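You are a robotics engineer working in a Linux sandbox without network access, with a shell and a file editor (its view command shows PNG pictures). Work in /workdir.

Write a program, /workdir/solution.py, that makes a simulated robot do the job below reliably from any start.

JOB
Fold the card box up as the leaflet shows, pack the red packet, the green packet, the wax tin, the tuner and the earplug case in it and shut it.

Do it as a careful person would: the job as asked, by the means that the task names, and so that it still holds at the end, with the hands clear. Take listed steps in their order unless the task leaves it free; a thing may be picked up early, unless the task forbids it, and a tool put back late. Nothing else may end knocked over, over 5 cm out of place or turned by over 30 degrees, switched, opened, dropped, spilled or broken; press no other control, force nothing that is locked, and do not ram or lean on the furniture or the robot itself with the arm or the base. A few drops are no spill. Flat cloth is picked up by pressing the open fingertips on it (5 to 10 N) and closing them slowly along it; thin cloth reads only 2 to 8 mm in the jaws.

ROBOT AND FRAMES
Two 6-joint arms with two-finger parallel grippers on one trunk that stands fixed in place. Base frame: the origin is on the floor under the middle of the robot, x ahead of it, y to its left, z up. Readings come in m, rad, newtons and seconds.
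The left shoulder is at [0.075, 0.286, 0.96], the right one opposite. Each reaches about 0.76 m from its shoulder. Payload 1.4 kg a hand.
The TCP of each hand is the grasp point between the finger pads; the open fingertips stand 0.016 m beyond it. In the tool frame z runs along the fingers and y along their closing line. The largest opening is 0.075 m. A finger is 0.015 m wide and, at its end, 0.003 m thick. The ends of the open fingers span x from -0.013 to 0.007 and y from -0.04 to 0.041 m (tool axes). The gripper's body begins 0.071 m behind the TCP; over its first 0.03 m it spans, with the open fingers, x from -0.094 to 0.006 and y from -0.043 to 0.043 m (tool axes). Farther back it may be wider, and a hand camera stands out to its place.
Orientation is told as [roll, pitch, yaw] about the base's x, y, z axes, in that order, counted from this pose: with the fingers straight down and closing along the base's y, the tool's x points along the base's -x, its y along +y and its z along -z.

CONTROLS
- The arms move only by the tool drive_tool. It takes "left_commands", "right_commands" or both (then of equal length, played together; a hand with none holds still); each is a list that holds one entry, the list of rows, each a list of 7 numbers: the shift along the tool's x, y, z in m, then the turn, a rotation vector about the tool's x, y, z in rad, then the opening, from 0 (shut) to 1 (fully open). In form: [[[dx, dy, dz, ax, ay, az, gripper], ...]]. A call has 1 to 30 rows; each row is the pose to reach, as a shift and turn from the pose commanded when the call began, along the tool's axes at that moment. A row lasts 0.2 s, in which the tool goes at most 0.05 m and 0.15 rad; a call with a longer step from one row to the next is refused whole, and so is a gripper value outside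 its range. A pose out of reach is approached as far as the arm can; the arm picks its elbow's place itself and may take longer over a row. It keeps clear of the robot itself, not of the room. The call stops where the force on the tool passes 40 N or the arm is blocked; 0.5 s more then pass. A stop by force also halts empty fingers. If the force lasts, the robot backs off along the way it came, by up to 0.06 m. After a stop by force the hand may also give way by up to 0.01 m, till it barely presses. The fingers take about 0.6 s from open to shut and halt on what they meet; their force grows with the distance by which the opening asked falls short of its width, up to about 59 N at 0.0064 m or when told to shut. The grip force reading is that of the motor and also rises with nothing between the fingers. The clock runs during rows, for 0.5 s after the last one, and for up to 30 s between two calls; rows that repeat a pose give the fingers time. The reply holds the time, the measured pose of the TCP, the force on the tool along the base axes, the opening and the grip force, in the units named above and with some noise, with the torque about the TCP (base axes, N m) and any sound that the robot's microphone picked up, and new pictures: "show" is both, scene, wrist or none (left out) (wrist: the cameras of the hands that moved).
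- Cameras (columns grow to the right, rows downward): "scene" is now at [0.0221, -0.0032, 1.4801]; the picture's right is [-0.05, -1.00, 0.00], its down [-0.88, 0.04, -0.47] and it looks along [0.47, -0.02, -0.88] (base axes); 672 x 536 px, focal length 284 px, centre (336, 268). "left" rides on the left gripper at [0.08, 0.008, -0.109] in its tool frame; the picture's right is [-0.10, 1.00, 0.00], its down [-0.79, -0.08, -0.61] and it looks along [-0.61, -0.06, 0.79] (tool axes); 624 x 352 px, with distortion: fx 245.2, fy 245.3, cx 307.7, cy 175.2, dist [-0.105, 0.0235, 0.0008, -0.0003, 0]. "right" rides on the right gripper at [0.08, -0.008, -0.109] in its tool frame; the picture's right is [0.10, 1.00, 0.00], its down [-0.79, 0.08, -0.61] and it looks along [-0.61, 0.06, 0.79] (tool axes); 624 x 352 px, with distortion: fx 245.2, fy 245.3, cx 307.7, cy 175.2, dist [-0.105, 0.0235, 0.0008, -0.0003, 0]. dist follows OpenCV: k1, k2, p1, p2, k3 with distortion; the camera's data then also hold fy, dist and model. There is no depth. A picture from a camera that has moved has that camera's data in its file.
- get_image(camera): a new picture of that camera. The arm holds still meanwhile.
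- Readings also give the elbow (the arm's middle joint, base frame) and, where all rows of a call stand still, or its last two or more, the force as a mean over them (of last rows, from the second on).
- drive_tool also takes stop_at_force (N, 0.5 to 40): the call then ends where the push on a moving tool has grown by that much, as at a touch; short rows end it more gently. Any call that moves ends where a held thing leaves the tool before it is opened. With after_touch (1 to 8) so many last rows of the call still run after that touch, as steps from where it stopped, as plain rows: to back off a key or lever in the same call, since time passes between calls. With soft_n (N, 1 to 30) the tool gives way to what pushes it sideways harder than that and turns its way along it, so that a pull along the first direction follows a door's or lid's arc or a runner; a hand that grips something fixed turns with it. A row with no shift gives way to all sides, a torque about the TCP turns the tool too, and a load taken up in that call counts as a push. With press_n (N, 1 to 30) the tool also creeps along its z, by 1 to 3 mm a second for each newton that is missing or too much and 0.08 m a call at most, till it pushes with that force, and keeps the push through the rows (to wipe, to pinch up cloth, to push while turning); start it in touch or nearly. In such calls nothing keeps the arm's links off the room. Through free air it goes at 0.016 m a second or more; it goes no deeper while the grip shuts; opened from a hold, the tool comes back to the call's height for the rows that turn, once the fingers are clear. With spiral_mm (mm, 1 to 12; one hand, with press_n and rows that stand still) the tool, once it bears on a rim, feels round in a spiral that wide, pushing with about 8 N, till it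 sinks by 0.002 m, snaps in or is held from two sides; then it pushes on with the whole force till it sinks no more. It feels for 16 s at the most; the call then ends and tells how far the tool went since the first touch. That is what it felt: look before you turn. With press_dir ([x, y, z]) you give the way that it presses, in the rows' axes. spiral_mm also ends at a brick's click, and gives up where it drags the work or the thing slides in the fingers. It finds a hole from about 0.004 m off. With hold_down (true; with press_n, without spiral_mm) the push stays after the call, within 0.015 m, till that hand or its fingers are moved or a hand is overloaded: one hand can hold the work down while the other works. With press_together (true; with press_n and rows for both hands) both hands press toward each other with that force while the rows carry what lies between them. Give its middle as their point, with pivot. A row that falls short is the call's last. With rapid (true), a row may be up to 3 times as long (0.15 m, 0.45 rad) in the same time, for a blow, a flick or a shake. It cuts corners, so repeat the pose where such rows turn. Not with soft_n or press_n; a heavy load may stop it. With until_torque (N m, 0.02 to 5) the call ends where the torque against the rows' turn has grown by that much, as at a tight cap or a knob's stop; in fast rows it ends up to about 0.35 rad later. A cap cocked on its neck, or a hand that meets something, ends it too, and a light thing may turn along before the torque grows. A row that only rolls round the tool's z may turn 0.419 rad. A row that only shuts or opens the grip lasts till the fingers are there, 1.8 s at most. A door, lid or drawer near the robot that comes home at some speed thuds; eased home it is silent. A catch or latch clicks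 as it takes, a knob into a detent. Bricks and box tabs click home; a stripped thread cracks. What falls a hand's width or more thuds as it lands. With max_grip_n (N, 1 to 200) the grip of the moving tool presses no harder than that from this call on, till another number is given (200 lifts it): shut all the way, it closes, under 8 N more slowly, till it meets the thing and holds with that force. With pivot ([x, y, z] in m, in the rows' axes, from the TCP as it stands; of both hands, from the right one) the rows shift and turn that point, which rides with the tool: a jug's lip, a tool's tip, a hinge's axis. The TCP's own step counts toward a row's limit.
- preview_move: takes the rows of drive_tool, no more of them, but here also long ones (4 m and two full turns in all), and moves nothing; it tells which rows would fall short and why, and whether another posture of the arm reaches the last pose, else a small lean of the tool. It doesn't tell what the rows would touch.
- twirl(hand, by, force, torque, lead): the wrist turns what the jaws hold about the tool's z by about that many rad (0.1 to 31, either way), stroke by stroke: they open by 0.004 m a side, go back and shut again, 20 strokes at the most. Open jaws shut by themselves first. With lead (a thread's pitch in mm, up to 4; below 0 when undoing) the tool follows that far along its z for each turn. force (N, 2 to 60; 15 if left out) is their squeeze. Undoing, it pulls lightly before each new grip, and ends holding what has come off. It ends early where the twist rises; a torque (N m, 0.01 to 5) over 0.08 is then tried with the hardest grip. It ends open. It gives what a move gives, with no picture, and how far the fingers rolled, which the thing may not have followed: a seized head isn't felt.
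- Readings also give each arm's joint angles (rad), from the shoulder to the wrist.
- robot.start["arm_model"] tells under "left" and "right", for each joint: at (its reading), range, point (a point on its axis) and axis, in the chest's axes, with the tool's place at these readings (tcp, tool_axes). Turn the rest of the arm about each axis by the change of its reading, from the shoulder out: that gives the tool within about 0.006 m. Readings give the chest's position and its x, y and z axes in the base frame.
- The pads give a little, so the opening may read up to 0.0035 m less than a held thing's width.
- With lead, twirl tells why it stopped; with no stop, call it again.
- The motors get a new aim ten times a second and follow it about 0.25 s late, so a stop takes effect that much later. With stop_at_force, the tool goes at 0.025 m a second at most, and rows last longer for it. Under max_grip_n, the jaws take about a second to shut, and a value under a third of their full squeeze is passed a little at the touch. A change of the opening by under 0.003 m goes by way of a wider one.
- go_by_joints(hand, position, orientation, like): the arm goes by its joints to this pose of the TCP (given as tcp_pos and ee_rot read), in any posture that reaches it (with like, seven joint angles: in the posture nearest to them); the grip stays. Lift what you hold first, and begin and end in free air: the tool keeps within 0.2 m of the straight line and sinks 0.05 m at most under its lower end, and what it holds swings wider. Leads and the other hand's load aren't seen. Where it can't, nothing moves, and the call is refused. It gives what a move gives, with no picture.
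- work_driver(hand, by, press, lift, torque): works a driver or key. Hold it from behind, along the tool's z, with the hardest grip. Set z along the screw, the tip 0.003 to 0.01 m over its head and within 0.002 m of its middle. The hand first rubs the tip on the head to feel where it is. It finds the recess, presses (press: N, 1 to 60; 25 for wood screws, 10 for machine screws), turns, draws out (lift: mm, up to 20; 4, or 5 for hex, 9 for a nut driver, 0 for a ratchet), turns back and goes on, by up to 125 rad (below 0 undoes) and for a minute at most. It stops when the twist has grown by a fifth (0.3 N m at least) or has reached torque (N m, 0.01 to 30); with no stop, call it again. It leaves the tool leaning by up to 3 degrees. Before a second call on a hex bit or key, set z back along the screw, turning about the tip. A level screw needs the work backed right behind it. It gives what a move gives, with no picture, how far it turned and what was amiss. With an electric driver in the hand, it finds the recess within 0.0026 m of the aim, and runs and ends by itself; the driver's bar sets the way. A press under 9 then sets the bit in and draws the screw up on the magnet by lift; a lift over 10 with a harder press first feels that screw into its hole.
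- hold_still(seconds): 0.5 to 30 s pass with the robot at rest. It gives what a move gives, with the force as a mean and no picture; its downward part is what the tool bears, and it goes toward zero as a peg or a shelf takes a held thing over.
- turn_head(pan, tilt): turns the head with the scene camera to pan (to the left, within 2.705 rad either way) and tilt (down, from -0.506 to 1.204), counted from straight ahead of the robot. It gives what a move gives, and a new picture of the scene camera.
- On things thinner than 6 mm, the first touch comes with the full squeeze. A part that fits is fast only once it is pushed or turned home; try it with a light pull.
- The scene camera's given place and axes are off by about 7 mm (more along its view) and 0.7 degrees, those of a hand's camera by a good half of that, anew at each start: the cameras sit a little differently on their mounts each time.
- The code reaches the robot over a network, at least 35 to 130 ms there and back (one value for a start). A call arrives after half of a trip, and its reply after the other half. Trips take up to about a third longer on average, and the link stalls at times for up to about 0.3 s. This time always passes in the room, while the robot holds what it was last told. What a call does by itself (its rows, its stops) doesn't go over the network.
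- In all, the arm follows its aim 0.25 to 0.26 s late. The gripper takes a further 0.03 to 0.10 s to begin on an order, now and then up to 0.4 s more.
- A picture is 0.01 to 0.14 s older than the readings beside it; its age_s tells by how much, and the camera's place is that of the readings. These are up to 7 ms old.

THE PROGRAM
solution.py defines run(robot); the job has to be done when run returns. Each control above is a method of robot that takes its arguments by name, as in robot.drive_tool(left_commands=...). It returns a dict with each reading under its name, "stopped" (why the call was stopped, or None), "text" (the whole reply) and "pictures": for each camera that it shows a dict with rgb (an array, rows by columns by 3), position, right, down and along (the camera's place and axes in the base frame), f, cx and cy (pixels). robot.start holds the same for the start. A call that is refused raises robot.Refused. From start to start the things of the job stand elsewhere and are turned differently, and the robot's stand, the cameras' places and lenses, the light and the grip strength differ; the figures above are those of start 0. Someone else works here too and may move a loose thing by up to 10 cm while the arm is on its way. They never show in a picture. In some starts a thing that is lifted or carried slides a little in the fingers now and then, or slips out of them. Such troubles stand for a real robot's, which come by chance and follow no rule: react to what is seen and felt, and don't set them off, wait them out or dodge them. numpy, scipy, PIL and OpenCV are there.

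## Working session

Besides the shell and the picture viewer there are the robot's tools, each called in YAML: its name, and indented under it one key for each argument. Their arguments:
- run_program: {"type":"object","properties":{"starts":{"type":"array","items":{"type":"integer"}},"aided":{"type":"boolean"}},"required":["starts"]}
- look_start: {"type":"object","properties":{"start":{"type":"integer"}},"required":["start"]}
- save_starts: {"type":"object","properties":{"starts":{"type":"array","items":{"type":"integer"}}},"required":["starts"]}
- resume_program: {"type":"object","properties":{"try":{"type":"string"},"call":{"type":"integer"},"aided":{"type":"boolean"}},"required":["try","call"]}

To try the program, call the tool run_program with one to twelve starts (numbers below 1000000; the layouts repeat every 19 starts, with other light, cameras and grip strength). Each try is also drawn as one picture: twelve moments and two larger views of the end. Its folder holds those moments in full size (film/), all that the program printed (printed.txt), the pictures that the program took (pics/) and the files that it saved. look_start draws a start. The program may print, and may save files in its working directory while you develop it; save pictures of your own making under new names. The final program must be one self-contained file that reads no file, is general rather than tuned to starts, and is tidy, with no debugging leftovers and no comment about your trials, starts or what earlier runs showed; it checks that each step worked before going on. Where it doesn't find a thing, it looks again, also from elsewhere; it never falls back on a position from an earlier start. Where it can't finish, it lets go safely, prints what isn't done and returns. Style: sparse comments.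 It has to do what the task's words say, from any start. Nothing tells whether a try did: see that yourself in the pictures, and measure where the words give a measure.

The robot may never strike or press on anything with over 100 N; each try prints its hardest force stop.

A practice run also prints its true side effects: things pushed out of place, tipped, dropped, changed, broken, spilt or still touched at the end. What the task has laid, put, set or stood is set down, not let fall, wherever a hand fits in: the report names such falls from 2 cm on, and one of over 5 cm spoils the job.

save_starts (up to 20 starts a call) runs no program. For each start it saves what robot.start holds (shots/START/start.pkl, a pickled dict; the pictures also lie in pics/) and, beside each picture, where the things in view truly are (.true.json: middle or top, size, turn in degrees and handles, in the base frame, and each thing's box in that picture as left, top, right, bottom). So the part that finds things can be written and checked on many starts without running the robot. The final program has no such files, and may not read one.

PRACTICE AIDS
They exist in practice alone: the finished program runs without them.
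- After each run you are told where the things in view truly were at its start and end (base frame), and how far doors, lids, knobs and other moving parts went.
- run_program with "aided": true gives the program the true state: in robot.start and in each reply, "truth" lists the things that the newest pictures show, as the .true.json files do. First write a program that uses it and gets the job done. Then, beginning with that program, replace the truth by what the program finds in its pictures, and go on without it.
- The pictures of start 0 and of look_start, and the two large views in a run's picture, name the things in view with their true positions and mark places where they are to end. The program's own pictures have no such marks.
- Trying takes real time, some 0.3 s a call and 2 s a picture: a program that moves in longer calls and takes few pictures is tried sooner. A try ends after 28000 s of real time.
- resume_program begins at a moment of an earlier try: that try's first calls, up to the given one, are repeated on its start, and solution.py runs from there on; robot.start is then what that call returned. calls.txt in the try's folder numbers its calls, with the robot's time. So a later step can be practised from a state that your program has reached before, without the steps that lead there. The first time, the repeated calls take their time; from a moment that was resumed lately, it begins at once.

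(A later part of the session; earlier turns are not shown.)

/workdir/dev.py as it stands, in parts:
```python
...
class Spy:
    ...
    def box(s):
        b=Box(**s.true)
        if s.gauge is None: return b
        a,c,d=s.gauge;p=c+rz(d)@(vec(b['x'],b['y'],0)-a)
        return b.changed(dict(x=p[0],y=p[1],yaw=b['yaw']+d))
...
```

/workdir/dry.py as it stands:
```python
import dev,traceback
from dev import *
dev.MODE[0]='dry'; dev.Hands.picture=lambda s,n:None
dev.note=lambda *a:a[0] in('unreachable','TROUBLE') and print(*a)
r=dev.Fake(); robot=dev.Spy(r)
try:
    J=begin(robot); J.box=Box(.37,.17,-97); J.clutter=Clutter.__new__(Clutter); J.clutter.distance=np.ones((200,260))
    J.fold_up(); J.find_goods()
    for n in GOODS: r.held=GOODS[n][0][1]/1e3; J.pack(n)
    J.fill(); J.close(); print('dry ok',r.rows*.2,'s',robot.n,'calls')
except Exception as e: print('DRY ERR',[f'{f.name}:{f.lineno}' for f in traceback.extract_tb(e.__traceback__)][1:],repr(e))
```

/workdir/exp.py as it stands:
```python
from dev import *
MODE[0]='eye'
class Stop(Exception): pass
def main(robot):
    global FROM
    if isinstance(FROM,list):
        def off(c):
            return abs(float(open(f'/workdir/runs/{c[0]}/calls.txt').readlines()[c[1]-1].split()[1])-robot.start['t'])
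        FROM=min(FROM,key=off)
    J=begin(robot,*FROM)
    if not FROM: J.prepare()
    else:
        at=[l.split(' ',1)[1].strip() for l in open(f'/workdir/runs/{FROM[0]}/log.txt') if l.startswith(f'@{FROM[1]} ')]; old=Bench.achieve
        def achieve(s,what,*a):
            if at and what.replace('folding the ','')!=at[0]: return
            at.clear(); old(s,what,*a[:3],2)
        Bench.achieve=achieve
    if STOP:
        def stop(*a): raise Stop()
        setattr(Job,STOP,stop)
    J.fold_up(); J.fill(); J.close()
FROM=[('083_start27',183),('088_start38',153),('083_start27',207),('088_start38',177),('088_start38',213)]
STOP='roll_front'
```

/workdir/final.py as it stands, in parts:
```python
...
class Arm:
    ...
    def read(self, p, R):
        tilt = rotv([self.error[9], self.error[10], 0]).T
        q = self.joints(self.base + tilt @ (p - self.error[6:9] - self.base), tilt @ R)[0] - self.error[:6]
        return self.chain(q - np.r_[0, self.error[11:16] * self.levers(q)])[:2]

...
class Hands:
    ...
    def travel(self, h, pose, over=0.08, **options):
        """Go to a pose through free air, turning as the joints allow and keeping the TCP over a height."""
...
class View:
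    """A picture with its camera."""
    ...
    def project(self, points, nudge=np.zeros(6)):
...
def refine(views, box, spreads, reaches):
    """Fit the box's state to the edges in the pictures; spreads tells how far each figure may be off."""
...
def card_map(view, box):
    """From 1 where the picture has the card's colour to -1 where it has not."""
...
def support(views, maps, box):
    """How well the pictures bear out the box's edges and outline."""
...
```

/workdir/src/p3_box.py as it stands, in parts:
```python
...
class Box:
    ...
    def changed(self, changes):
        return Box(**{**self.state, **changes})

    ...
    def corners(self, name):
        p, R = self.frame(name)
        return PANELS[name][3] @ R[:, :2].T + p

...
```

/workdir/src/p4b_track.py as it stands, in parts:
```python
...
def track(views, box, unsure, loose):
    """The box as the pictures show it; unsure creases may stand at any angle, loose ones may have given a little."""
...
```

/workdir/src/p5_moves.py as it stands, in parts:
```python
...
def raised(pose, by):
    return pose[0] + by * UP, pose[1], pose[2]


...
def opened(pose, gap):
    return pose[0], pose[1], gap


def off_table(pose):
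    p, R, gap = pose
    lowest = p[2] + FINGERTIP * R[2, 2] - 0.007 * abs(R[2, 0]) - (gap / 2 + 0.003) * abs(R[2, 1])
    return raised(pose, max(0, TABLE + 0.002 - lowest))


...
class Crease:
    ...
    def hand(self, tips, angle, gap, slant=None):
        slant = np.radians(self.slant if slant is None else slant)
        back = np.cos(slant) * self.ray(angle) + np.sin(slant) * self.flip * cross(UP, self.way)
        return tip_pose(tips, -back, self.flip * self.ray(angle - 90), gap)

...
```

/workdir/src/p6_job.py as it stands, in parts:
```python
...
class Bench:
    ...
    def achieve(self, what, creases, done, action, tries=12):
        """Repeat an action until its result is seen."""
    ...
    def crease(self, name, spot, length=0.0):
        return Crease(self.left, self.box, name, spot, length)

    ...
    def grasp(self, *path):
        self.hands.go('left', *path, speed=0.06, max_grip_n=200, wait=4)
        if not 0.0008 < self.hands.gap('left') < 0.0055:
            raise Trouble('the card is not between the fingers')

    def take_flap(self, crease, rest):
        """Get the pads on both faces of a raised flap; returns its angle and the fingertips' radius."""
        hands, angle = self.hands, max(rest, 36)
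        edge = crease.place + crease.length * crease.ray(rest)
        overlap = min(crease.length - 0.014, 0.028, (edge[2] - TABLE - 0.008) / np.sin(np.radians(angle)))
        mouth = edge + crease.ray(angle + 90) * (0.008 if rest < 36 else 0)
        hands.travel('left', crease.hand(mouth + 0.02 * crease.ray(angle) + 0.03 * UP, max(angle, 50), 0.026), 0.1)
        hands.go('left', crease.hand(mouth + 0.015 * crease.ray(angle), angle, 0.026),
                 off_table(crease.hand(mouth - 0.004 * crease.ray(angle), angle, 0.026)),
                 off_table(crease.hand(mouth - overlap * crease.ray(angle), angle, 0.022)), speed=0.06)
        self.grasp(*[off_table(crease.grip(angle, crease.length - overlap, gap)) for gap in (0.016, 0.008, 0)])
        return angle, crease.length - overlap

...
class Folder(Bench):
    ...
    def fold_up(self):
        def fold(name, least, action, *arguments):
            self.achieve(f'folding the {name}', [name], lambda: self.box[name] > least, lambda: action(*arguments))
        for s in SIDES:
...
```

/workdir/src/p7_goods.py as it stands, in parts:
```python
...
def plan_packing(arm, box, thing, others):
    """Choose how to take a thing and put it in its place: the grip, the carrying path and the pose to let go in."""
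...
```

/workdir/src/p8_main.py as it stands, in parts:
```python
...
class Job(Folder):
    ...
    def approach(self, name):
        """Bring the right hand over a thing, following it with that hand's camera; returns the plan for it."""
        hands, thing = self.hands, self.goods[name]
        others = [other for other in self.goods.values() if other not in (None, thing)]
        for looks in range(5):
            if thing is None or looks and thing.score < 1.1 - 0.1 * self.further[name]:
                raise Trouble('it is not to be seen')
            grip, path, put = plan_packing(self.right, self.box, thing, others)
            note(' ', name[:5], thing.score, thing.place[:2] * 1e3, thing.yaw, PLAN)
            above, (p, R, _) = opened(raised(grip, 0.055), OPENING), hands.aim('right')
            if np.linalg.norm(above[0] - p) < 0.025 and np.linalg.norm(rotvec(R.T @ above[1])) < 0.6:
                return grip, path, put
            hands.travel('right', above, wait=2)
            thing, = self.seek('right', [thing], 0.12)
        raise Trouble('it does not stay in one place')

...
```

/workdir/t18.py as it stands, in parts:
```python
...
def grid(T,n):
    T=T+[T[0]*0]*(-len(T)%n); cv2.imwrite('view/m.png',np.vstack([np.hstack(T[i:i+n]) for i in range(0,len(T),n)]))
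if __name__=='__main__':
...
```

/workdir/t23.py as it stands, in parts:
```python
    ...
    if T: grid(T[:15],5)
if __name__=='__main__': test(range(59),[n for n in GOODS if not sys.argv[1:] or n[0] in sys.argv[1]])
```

```bash
cd /workdir && cat src/p7_goods.py src/p4b_track.py; grep -A9 -m1 'packing the earplug' runs/088_start54/log.txt | cut -c1-150
```

```text
# length and width of each thing to pack, and its place in the box (mm)
GOODS = {'red packet': ((56, 40), (-40, 30)), 'green packet': ((50, 34), (36, 32)), 'wax tin': ((44, 44), (2, -28)),
         'tuner': ((48, 30), (54, -27)), 'earplug case': ((40, 40), (-53, -30))}
TALL, FOOT = 0.019, TABLE + 0.004


class Thing:
    """One of the goods, lying flat."""

    def __init__(self, name, place, yaw, score=0.0):
        self.name, self.place, self.yaw, self.score = name, vec(*place[:2], FOOT), yaw, score
        self.size, self.round = vec(*GOODS[name][0]) / 1000, name == 'wax tin'

    def outline(self, height=TALL):
        a = np.linspace(0, 2 * np.pi, 32, endpoint=False)
        ring = np.c_[np.cos(a), np.sin(a)]
        ring /= np.linalg.norm(ring, 2 if self.round else 10, axis=1, keepdims=True)
        return self.place + height * UP + (ring * self.size / 2) @ rz(self.yaw)[:, :2].T

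    def grip(self, heading, lean, gap):
        R = rz(heading) @ ry(-lean) @ DOWN
        return self.place + (0.0045 + 0.0001 * lean) * UP - FINGERTIP * R[:, 2], R, gap

    def lies_in(self, box):
        x, y, _ = ((self.outline() - box.at(0, 2, 0)) @ rz(box['yaw'])).T
        return np.abs(x).max() < 0.088 and np.abs(y).max() < 0.071


def slot(box, name):
    return Thing(name, box.at(*GOODS[name][1], 0), box['yaw'])


def table_colour(view):
    grid = np.mgrid[0.3:0.7:0.01, -0.5:0.5:0.01, TABLE:TABLE + 1].reshape(3, -1).T
    pixels = view.project(grid)
    return np.median(sample(view.rgb, pixels)[view.sees(pixels)], 0)


def likeness(view, grey, name):
    """How much of a thing's colour each pixel has, and the levels that may part it from its surroundings."""
    r, g, b = np.moveaxis(np.log((view.rgb + 10) / (grey + 10)), 2, 0)
    return {'red packet': (r - g - np.maximum(0, g - b), (0.05, 0.2, 0.35)),
            'green packet': (g - r + np.minimum(0.15, g - b) + np.minimum(0, g + 0.45) / 2, (0.05, 0.15, 0.3)),
            'wax tin': (g - b - np.maximum(0, np.abs(r - g - 0.12) - 0.08), (0.3, 0.45, 0.6)),
            'tuner': (-np.maximum(r, b) - np.maximum(0, r - b), np.arange(0.25, 1.1, 0.1)),
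            'earplug case': (np.minimum(r, b) - np.abs(r - g) - np.maximum(0, r - b), (-0.3, -0.15, 0, 0.15, 0.3))}[name]


def find_tray(view):
    low = vec(0.2, -0.6)
    blue = cv2.blur(view.plan(np.where(view.hidden > 0, -0.1, -view.brown), low, (0.8, 0.3), 0.01, TABLE), (15, 15))
    return low + 0.01 * vec(*cv2.minMaxLoc(blue)[3][::-1])


def stencils(eye, thing, step, half):
    """Weights for a plan view: for the thing's colour, against that colour round it, and for its edges."""
    masks = np.zeros((2, 2 * half + 1, 2 * half + 1), np.float32)
    for mask, heights in zip(masks, ([TALL], [TALL, 0])):
        rays = np.vstack([thing.outline(height) for height in heights]) - eye
        corners = (eye + rays * (FOOT + TALL - eye[2]) / rays[:, 2:] - thing.place)[:, 1::-1]
        cv2.fillConvexPoly(mask, cv2.convexHull(np.int32((corners / step + half) * 16)), 1, shift=4)
    ring = cv2.dilate(masks[1], np.ones((13, 13))) - masks[1]
    v, u = np.gradient(cv2.GaussianBlur(masks.sum(0), (0, 0), 0.9))
    slope = np.hypot(u, v) + 1e-9
    if thing.name == 'tuner':
        # Its display may glare, so its rim and sides count most.
        masks[0] -= 0.8 * (cv2.distanceTransform(np.uint8(masks[0]), cv2.DIST_L2, 3) * step > 0.005)
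    return masks[0] / masks[0].sum() - 1.5 * ring / ring.sum(), np.dstack([u * u - v * v, 2 * u * v]) / slope[..., None] / slope.sum()


def match_thing(view, colour, levels, thing, reach, step, turn, by_edges):
    """For each place within reach of a thing: that place, how well the thing fits there, and at which yaw."""
    half, yaws, scores = int(0.066 / step), np.arange(0, 1 if thing.round else 180, turn), []
    low = thing.place[:2] - reach - half * step
    plan, shade = (view.plan(image, low, 2 * thing.place[:2] - low, step, FOOT + TALL) for image in (colour, view.shade))
    field = edge_field(shade) * np.isfinite(plan)[..., None]
    plans = [np.float32(np.nan_to_num(np.clip(0.5 + 6 * (plan - level), 0, 1), nan=0.4)) for level in levels]
    for yaw in yaws:
        area, edges = stencils(view.eye, Thing(thing.name, thing.place, yaw), step, half)
        scores.append(np.max([cv2.matchTemplate(plan, area, cv2.TM_CCORR) for plan in plans], 0)
                      + by_edges * cv2.matchTemplate(field, edges, cv2.TM_CCORR))
    return low + step * (np.moveaxis(np.indices(scores[0].shape), 0, -1) + half), np.max(scores, 0), yaws[np.argmax(scores, 0)]


def nearest(places, spots):
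    return np.min([np.linalg.norm(places - spot[:2], axis=-1) for spot in (vec(9, 9), *spots)], 0)


def find_thing(view, grey, thing, reach, likely, occupied=()):
    """Seek a thing by colour and shape within reach of its place, first of all near the likely spots."""
    colour, levels = likeness(view, grey, thing.name)
    colour[view.hidden > 0] = colour[[0, -1]] = colour[:, [0, -1]] = np.nan
    places, scores, _ = match_thing(view, colour, levels, thing, reach, 0.003, 20, 0.7)
    handicap = np.interp(nearest(places, likely), (0.09, 0.35), (0, 0.35))
    scores, found = (scores - handicap) * (nearest(places, occupied) > 0.022), []
    while len(found) < 4 and scores.max() > 0.3:
        rough = np.unravel_index(scores.argmax(), scores.shape)
        near, fits, yaws = match_thing(view, colour, levels, Thing(thing.name, places[rough], 0), 0.026, 0.001, 4, 2)
        fits *= nearest(near, occupied) > 0.022
        fine = np.unravel_index(fits.argmax(), fits.shape)
        found.append(Thing(thing.name, near[fine], yaws[fine], fits[fine] - handicap[rough]))
        scores[(np.linalg.norm(places - places[rough], axis=2) < 0.035) | (scores < scores[rough] - 0.35)] = 0
    return max((thing for thing in found if thing.score > 0.6), key=lambda thing: thing.score, default=None)


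def clearance(arm, pose, tops):
    """How far a hand that comes down to a pose stays from things with these top edges."""
    p, R, gap = pose
    fingers = np.array([[x, s * (gap / 2 + 0.003 + 0.2 * up), FINGERTIP - up] for up in np.arange(0, 0.062, 0.005)
                        for x in np.linspace(0.006, -0.007 - 0.85 * up, 4) for s in (1, -1)])
    parts = np.vstack([np.c_[fingers @ R.T + p, np.zeros(len(fingers))], arm.spheres(*pose)[[2, 4, 6, 9, 11, 13, 17]]])
    off = parts[:, None, :3] - tops
    off[..., 2] = np.maximum(0, off[..., 2])
    return (np.linalg.norm(off, axis=2).min(1) - parts[:, 3]).min()


def box_tops(box):
    frames = ((box.frame(name), e[:, :3]) for name, e in EDGES.items())
    points = np.vstack([points @ R.T + p for (p, R), points in frames])
    return points[points[:, 2] > TABLE + 0.025]


def carrying_path(arm, box, thing, goal, pick, put):
    """Hand poses from one grip to the other, low over the table and just over the box's walls."""
    ends = [vec(*at.place[:2], wrap(heading - arm.bearing(at.place)), lean) for at, (heading, lean) in ((thing, pick), (goal, put))]
    path = []
    for t in np.linspace(0, 1, 13):
        x, y, turn, lean = ends[0] + t * (ends[1] - ends[0])
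        at = Thing(thing.name, (x + max(0, 0.38 - x) * np.sin(np.pi * t) * min(1, abs(ends[1][1] - ends[0][1]) / 0.2), y), 0)
        outside = (np.abs((at.place - box.at(0, 0, 0)) @ rz(box['yaw']))[:2] - [0.093, 0.073]).max()
        path.append(raised(at.grip(arm.bearing(at.place) + turn, lean, 0), np.interp(outside, (0.06, 0.1), (0.057, 0.034))))
    return path


def plan_packing(arm, box, thing, others):
    """Choose how to take a thing and put it in its place: the grip, the carrying path and the pose to let go in."""
    goal = slot(box, thing.name)
    tops = np.vstack([box_tops(box), *(other.outline() for other in others)])

    @functools.cache
    def merit(at, turn, lean, gap):
        pose = at.grip(at.yaw + turn, lean, gap)
        ease = min(arm.ease(pose), arm.ease(raised(pose, 0.05)))
        return ease if ease < 0 else min(ease, clearance(arm, pose, tops) / 0.005)
    options = []
    for turn, to, lean, less in itertools.product(range(0, 360, 30 if thing.round else 90), (0, 90), range(0, 51, 5), range(0, 21, 5)):
        width = thing.size[int(turn % 180 == 0)]
        if less <= lean:
            merits = merit(thing, turn, lean, width + 0.016), merit(goal, to, lean - less, width + 0.007)
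            options.append((min(merits) + 0.2 * max(merits) - 0.003 * lean - 0.02 * less - 30 * (width - thing.size[1]) - 0.3 * (to == 0),
                            width, (thing.yaw + turn, lean), (goal.yaw + to, lean - less)))
    for score, width, pick, put in sorted(options, reverse=True)[:40]:
        path = [thing.grip(*pick, width + 0.016), *carrying_path(arm, box, thing, goal, pick, put), goal.grip(*put, width + 0.007)]
        if min(map(arm.ease, path)) > 0:
            PLAN[:] = [round(float(score), 2), float(width), *np.round([wrap(pick[0] - arm.bearing(thing.place)), pick[1], *put]).tolist()]  #DEV
            return path[0], path[1:-1], path[-1]
    raise Trouble(f'the {thing.name} is out of reach')


PLACE = ['x', 'y', 'yaw']


def refine(views, box, spreads, reaches):
    """Fit the box's state to the edges in the pictures; spreads tells how far each figure may be off."""
    keys, start = list(spreads), box
    scale = vec(*spreads.values())
    for reach in reaches:
        rows, gaps = [], []
        for view in views:
            points, found, normal, panel = match_edges(view, box, reach)
            pixels = view.project(points)
            rows.append(np.array([((view.project(points + 1e-3 * box.motion(key, points, panel)) - pixels) * normal).sum(1)
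                                  for key in keys]).T * 1e3 * scale)
            gaps.append(((found - pixels) * normal).sum(1))
        rows, gaps, step = np.vstack(rows), np.concatenate(gaps), np.zeros(len(keys))
        moved = vec(*(box[key] - start[key] for key in keys)) / scale
        for width in (reach / 2, reach / 4, reach / 6):
            weight = 1 / (1 + ((gaps - rows @ step) / width) ** 2)
            step = np.linalg.solve(rows.T * weight @ rows + np.eye(len(keys)), rows.T @ (weight * gaps) - moved)
        box = box.changed({key: box[key] + by for key, by in zip(keys, step * scale)})
    return box


def silhouette(view, box):
    shape = np.zeros(view.light.shape, np.uint8)
    for name in PANELS:
        cv2.fillConvexPoly(shape, np.int32(view.project(box.corners(name)).clip(-2000, 2000) * 16), 1, shift=4)
    return shape


def card_map(view, box):
    """From 1 where the picture has the card's colour to -1 where it has not."""
    shape = silhouette(view, box)
    near = (cv2.dilate(shape, np.ones((41, 41))) > 0) & (view.hidden == 0)
    table, card = np.percentile(view.brown[near], (15, 80)) if near.any() else (0, 1)
    level = (view.brown - table) / (card - table + 1e-6)
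    return np.clip(np.minimum(4 * level - 2, 9 - 4 * level), -1, 1) * (view.hidden == 0)


def support(views, maps, box):
    """How well the pictures bear out the box's edges and outline."""
    total = sum(0.06 * cards[silhouette(view, box) > 0].sum() for view, cards in zip(views, maps))
    for view in views:
        _, _, crease, _, pixels, normal, length = edges_in(view, box)
        (u, v), (a, b) = normal.T, sample(view.ridges, pixels).T
        total += ((np.maximum(0, a * (u * u - v * v) + b * 2 * u * v) - 0.25) * np.sqrt(np.minimum(length, 0.7)))[view.sees(pixels) & ~crease].sum()
    return total


def track(views, box, unsure, loose):
    """The box as the pictures show it; unsure creases may stand at any angle, loose ones may have given a little."""
    place = {'x': 0.01, 'y': 0.01, 'yaw': 3}
    found = find_outline(views[0], box, range(-30, 31, 3), 1.0)[0]
    maps = [card_map(view, found) for view in views[:2]]
    box = max((refine(views[:1], guess, place, (6, 4, 3)) for guess in (box, found)), key=lambda guess: support(views, maps, guess))
    for name in sorted(unsure, key=lambda name: len(lineage(name))) * (1 + (len(unsure) > 1)):
        angles = np.r_[box[name], np.arange(0, 94, 2) if name in ('back', 'lid') else np.arange(0, 118, 4)]
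        scores = [support(views, maps, box.changed({name: angle})) - 0.02 * abs(angle - box[name]) for angle in angles]
        box = refine(views, box.changed({name: angles[np.argmax(scores)]}), {**place, name: 5}, (3,))
    for name in loose:
        give = max(range(-30, 19, 6), key=lambda by: support(views, maps, box.changed({name: box[name] + by})) - 12 * (by != 0))
        box = box.changed({name: box[name] + give})
    return refine(views, box, {**place, **dict.fromkeys(loose, 0.25), **dict.fromkeys(unsure, 4)}, (4, 3, 2))
@616 packing the earplug case
  earpl 1.54 [ 513. -246.] 12 [1.13, 0.04, -85.0, 5.0, 89.0, 5.0]
  earpl 1.65 [ 516. -247.] 108 [1.13, 0.04, 11.0, 5.0, 89.0, 5.0]
  earpl 1.63 [ 515. -248.] 12 [1.13, 0.04, -85.0, 5.0, 89.0, 5.0]
  earpl 1.65 [ 516. -250.] 108 [1.13, 0.04, 11.0, 5.0, 89.0, 5.0]
  earpl 1.62 [ 514. -248.] 12 [1.13, 0.04, -85.0, 5.0, 89.0, 5.0]
TROUBLE it does not stay in one place ['<lambda>:106', 'pack:75', 'approach:70']
  >  !top-8 !inner+8
@635 packing the earplug case
  earpl 1.53 [ 513. -246.] 12 [1.15, 0.04, -85.0, 10.0, 90.0, 10.0]
```

```bash
cd /workdir && python - <<'E'
f='src/p7_goods.py'; s=open(f).read()
s=s.replace("def plan_packing(arm, box, thing, others):","def plan_packing(arm, box, thing, others, closing):")
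s=s.replace('''    """Choose how to take a thing and put it in its place: the grip, the carrying path and the pose to let go in."""''','''    """Choose a grip, with its closing line near the given one if any, a carrying path and the pose to let go in."""''')
s=s.replace('''            options.append((min(merits) + 0.2 * max(merits) - 0.003 * lean - 0.02 * less - 30 * (width - thing.size[1]) - 0.3 * (to == 0),
                            width, (thing.yaw + turn, lean), (goal.yaw + to, lean - less)))''','''            cost = 0.003 * lean + 0.02 * less + 30 * (width - thing.size[1]) + 0.3 * (to == 0)
            options.append((min(merits) + 0.2 * max(merits) - cost + 0.2 * rz(thing.yaw + turn)[:, 1] @ closing,
                            width, (thing.yaw + turn, lean), (goal.yaw + to, lean - less)))''')
open(f,'w').write(s)
f='src/p8_main.py'; s=open(f).read()
s=s.replace('''            grip, path, put = plan_packing(self.right, self.box, thing, others)
''','''            p, R, _ = hands.aim('right')
            grip, path, put = plan_packing(self.right, self.box, thing, others, R[:, 1] * looks)
''').replace("above, (p, R, _) = opened(raised(grip, 0.055), OPENING), hands.aim('right')","above = opened(raised(grip, 0.055), OPENING)")
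open(f,'w').write(s)
E
grep -l 'look.*pkl' t*.py; grep -l plan_packing *.py; cat > t31.py <<'E'
import sys,dev
from dev import *
def load(f):
    d=pickle.load(open(f,'rb')); V=[]
    for v in d['views']:
        w=View({**v['meta'],'rgb':cv2.imdecode(v['png'],1)}); w.eye,w.axes=v['eye'],v['axes']; w.hidden=np.unpackbits(v['hidden'])[:w.light.size].reshape(w.light.shape); V.append(w)
    return d,V
if __name__=='__main__':
  d,V=load(sys.argv[1]); name=sys.argv[2]; b=refine(V,Box(**d['true']),{'x':.01,'y':.01,'yaw':3},(4,3,2)); maps=[card_map(v,b) for v in V[:2]]
  A=range(60,112,4); print(list(A))
  for i in range(3): print([round(support(V[i:i+1],maps[i:i+1],b.changed({name:a}))) for a in A])
  im=[]
  for v in V:
    c=v.project(b.corners(name)).mean(0); I=cv2.resize(cv2.getRectSubPix(np.uint8(v.rgb),(120,120),tuple(map(float,c))),None,fx=3.5,fy=3.5,interpolation=cv2.INTER_CUBIC)
    for p in v.project(b.corners(name)): cv2.circle(I,tuple(np.int32((p-c+60)*3.5).tolist()),2,(0,255,0),-1)
    im.append(I)
  cv2.imwrite('view/m.png',np.hstack(im)[...,::-1])
E
python t31.py runs/088_start48/look479.pkl 'left wing'
```

```text
t15.py
final.py
t17.py
[60, 64, 68, 72, 76, 80, 84, 88, 92, 96, 100, 104, 108]
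[523, 527, 537, 536, 531, 530, 530, 531, 532, 532, 531, 530, 530]
[266, 266, 266, 267, 269, 273, 272, 269, 266, 265, 265, 265, 265]
[30, 29, 29, 28, 27, 26, 27, 29, 34, 36, 31, 27, 27]
```

View /workdir/view/m.png

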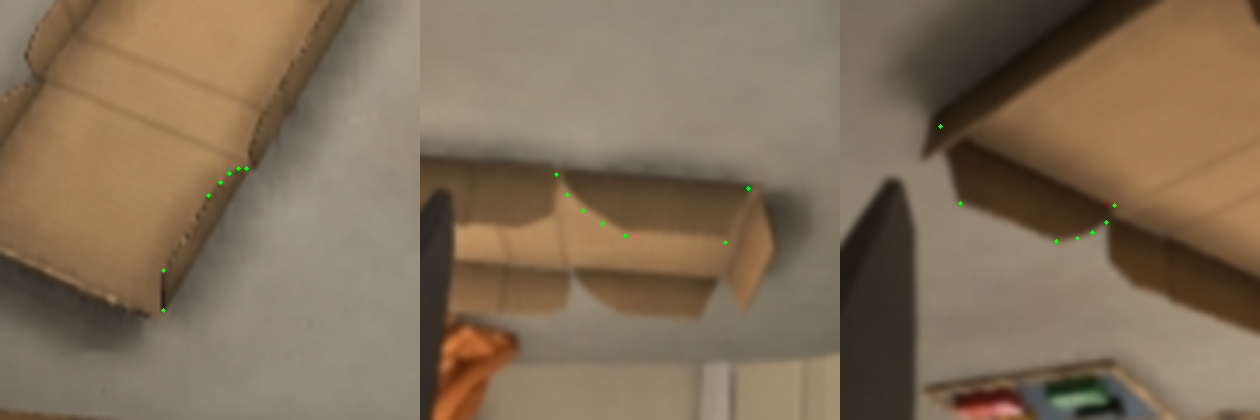

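```bash
cd /workdir && sed -i 's/- 0.02 \* abs(angle - box\[name\]) for angle in angles/- PRIOR(abs(angle - box[name])) for angle in angles/' src/p4b_track.py && cat > t32.py <<'E'
import sys,dev
from t31 import *
from multiprocessing import Pool
P=[lambda d:.02*d,lambda d:min(.3*d,7),lambda d:min(.5*max(0,d-5),10)]
def one(f):
    d,V=load(f)
    if not d['changes'] or not d['true']: return []
    un=list(d['changes']); g=Box(**d['prior']).changed(d['changes']); fixed=LOCKED if g['top']==82 else {}
    if not any(k in d['fresh'] for k in un) or len(un)>1 or 'back' in un: return []
    loose=[n for n in PANELS if g[n]>35 and n not in(*un,*fixed,'back','lid')]; o=[]
    for p in P:
        dev.PRIOR=p; o.append(track(V,g,un,loose))
    return [(f[5:],k,round(g[k]),round(d['true'][k]),*[round(b[k]) for b in o]) for k in un]
F=sorted(glob.glob('runs/08[038]_*/look*.pkl'))
R=sum(Pool(2).map(one,F,8),[]); print(len(R))
E=np.array([r[4:] for r in R])-np.array([r[3:4] for r in R]); print(np.abs(E).mean(0).round(2).tolist(),(np.abs(E)>6).sum(0))
for r,e in zip(R,E):
    if np.abs(e).max()>6: print(*r)
E
time python t32.py
```

```text
338
[2.39, 2.25, 2.27] [10  5  5]
080_start3/look333.pkl right wing 33 40 33 33 33
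080_start7/look395.pkl left wing 89 90 97 96 96
080_start9/look348.pkl right wing 41 42 31 41 41
083_start24/look327.pkl right wing 41 42 34 45 45
083_start31/look383.pkl left wing 89 90 97 97 97
083_start32/look391.pkl left wing 89 90 97 97 97
088_start42/look400.pkl left wing 89 90 97 97 97
088_start48/look412.pkl right wing 41 41 33 43 43
088_start48/look479.pkl left wing 89 90 70 96 96
088_start49/look357.pkl right wing 33 40 32 32 32
real	4m13.103s
user	8m15.439s
sys	0m4.104s
```

```bash
cd /workdir && sed -i 's/- PRIOR(abs(angle - box\[name\])) for/- min(7, 0.3 * abs(angle - box[name])) for/' src/p4b_track.py && python - <<'E'
f='src/p6_job.py'; s=open(f).read()
old=s[s.index("        hands.travel('left', crease.hand(mouth + 0.02"):s.index("        self.grasp(*[off_table(")]
new='''        wide = np.interp(rest, (45, 65), (0.026, 0.042))
        hands.travel('left', crease.hand(mouth + 0.02 * crease.ray(angle) + 0.03 * UP, max(angle, 50), wide), 0.1)
        hands.go('left', crease.hand(mouth + 0.015 * crease.ray(angle), angle, wide),
                 off_table(crease.hand(mouth - 0.004 * crease.ray(angle), angle, wide)),
                 off_table(crease.hand(mouth - overlap * crease.ray(angle), angle, wide - 0.004)), speed=0.06)
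'''
s=s.replace(old,new)
s=s.replace('''            self.achieve(f'folding the {name}', [name], lambda: self.box[name] > least, lambda: action(*arguments))''','''            self.achieve(f'folding the {name}', [name], lambda: self.box[name] > least - max(0, self.further[name] - 8),
                         lambda: action(*arguments))''')
open(f,'w').write(s)
s=open('exp.py').read()
import re
s=re.sub(r"\nFROM=.*","\nFROM=()",s); s=re.sub(r"\nSTOP=.*","\nSTOP=None",s)
open('exp.py','w').write(s)
E
tail -3 exp.py; python dry.py | tail -3
```

```text
    J.fold_up(); J.fill(); J.close()
FROM=()
STOP=None
ROOM 0.001 left 3 ['fold_flap:179', 'let_go:160']
dry ok 681.0 s 372 calls
```

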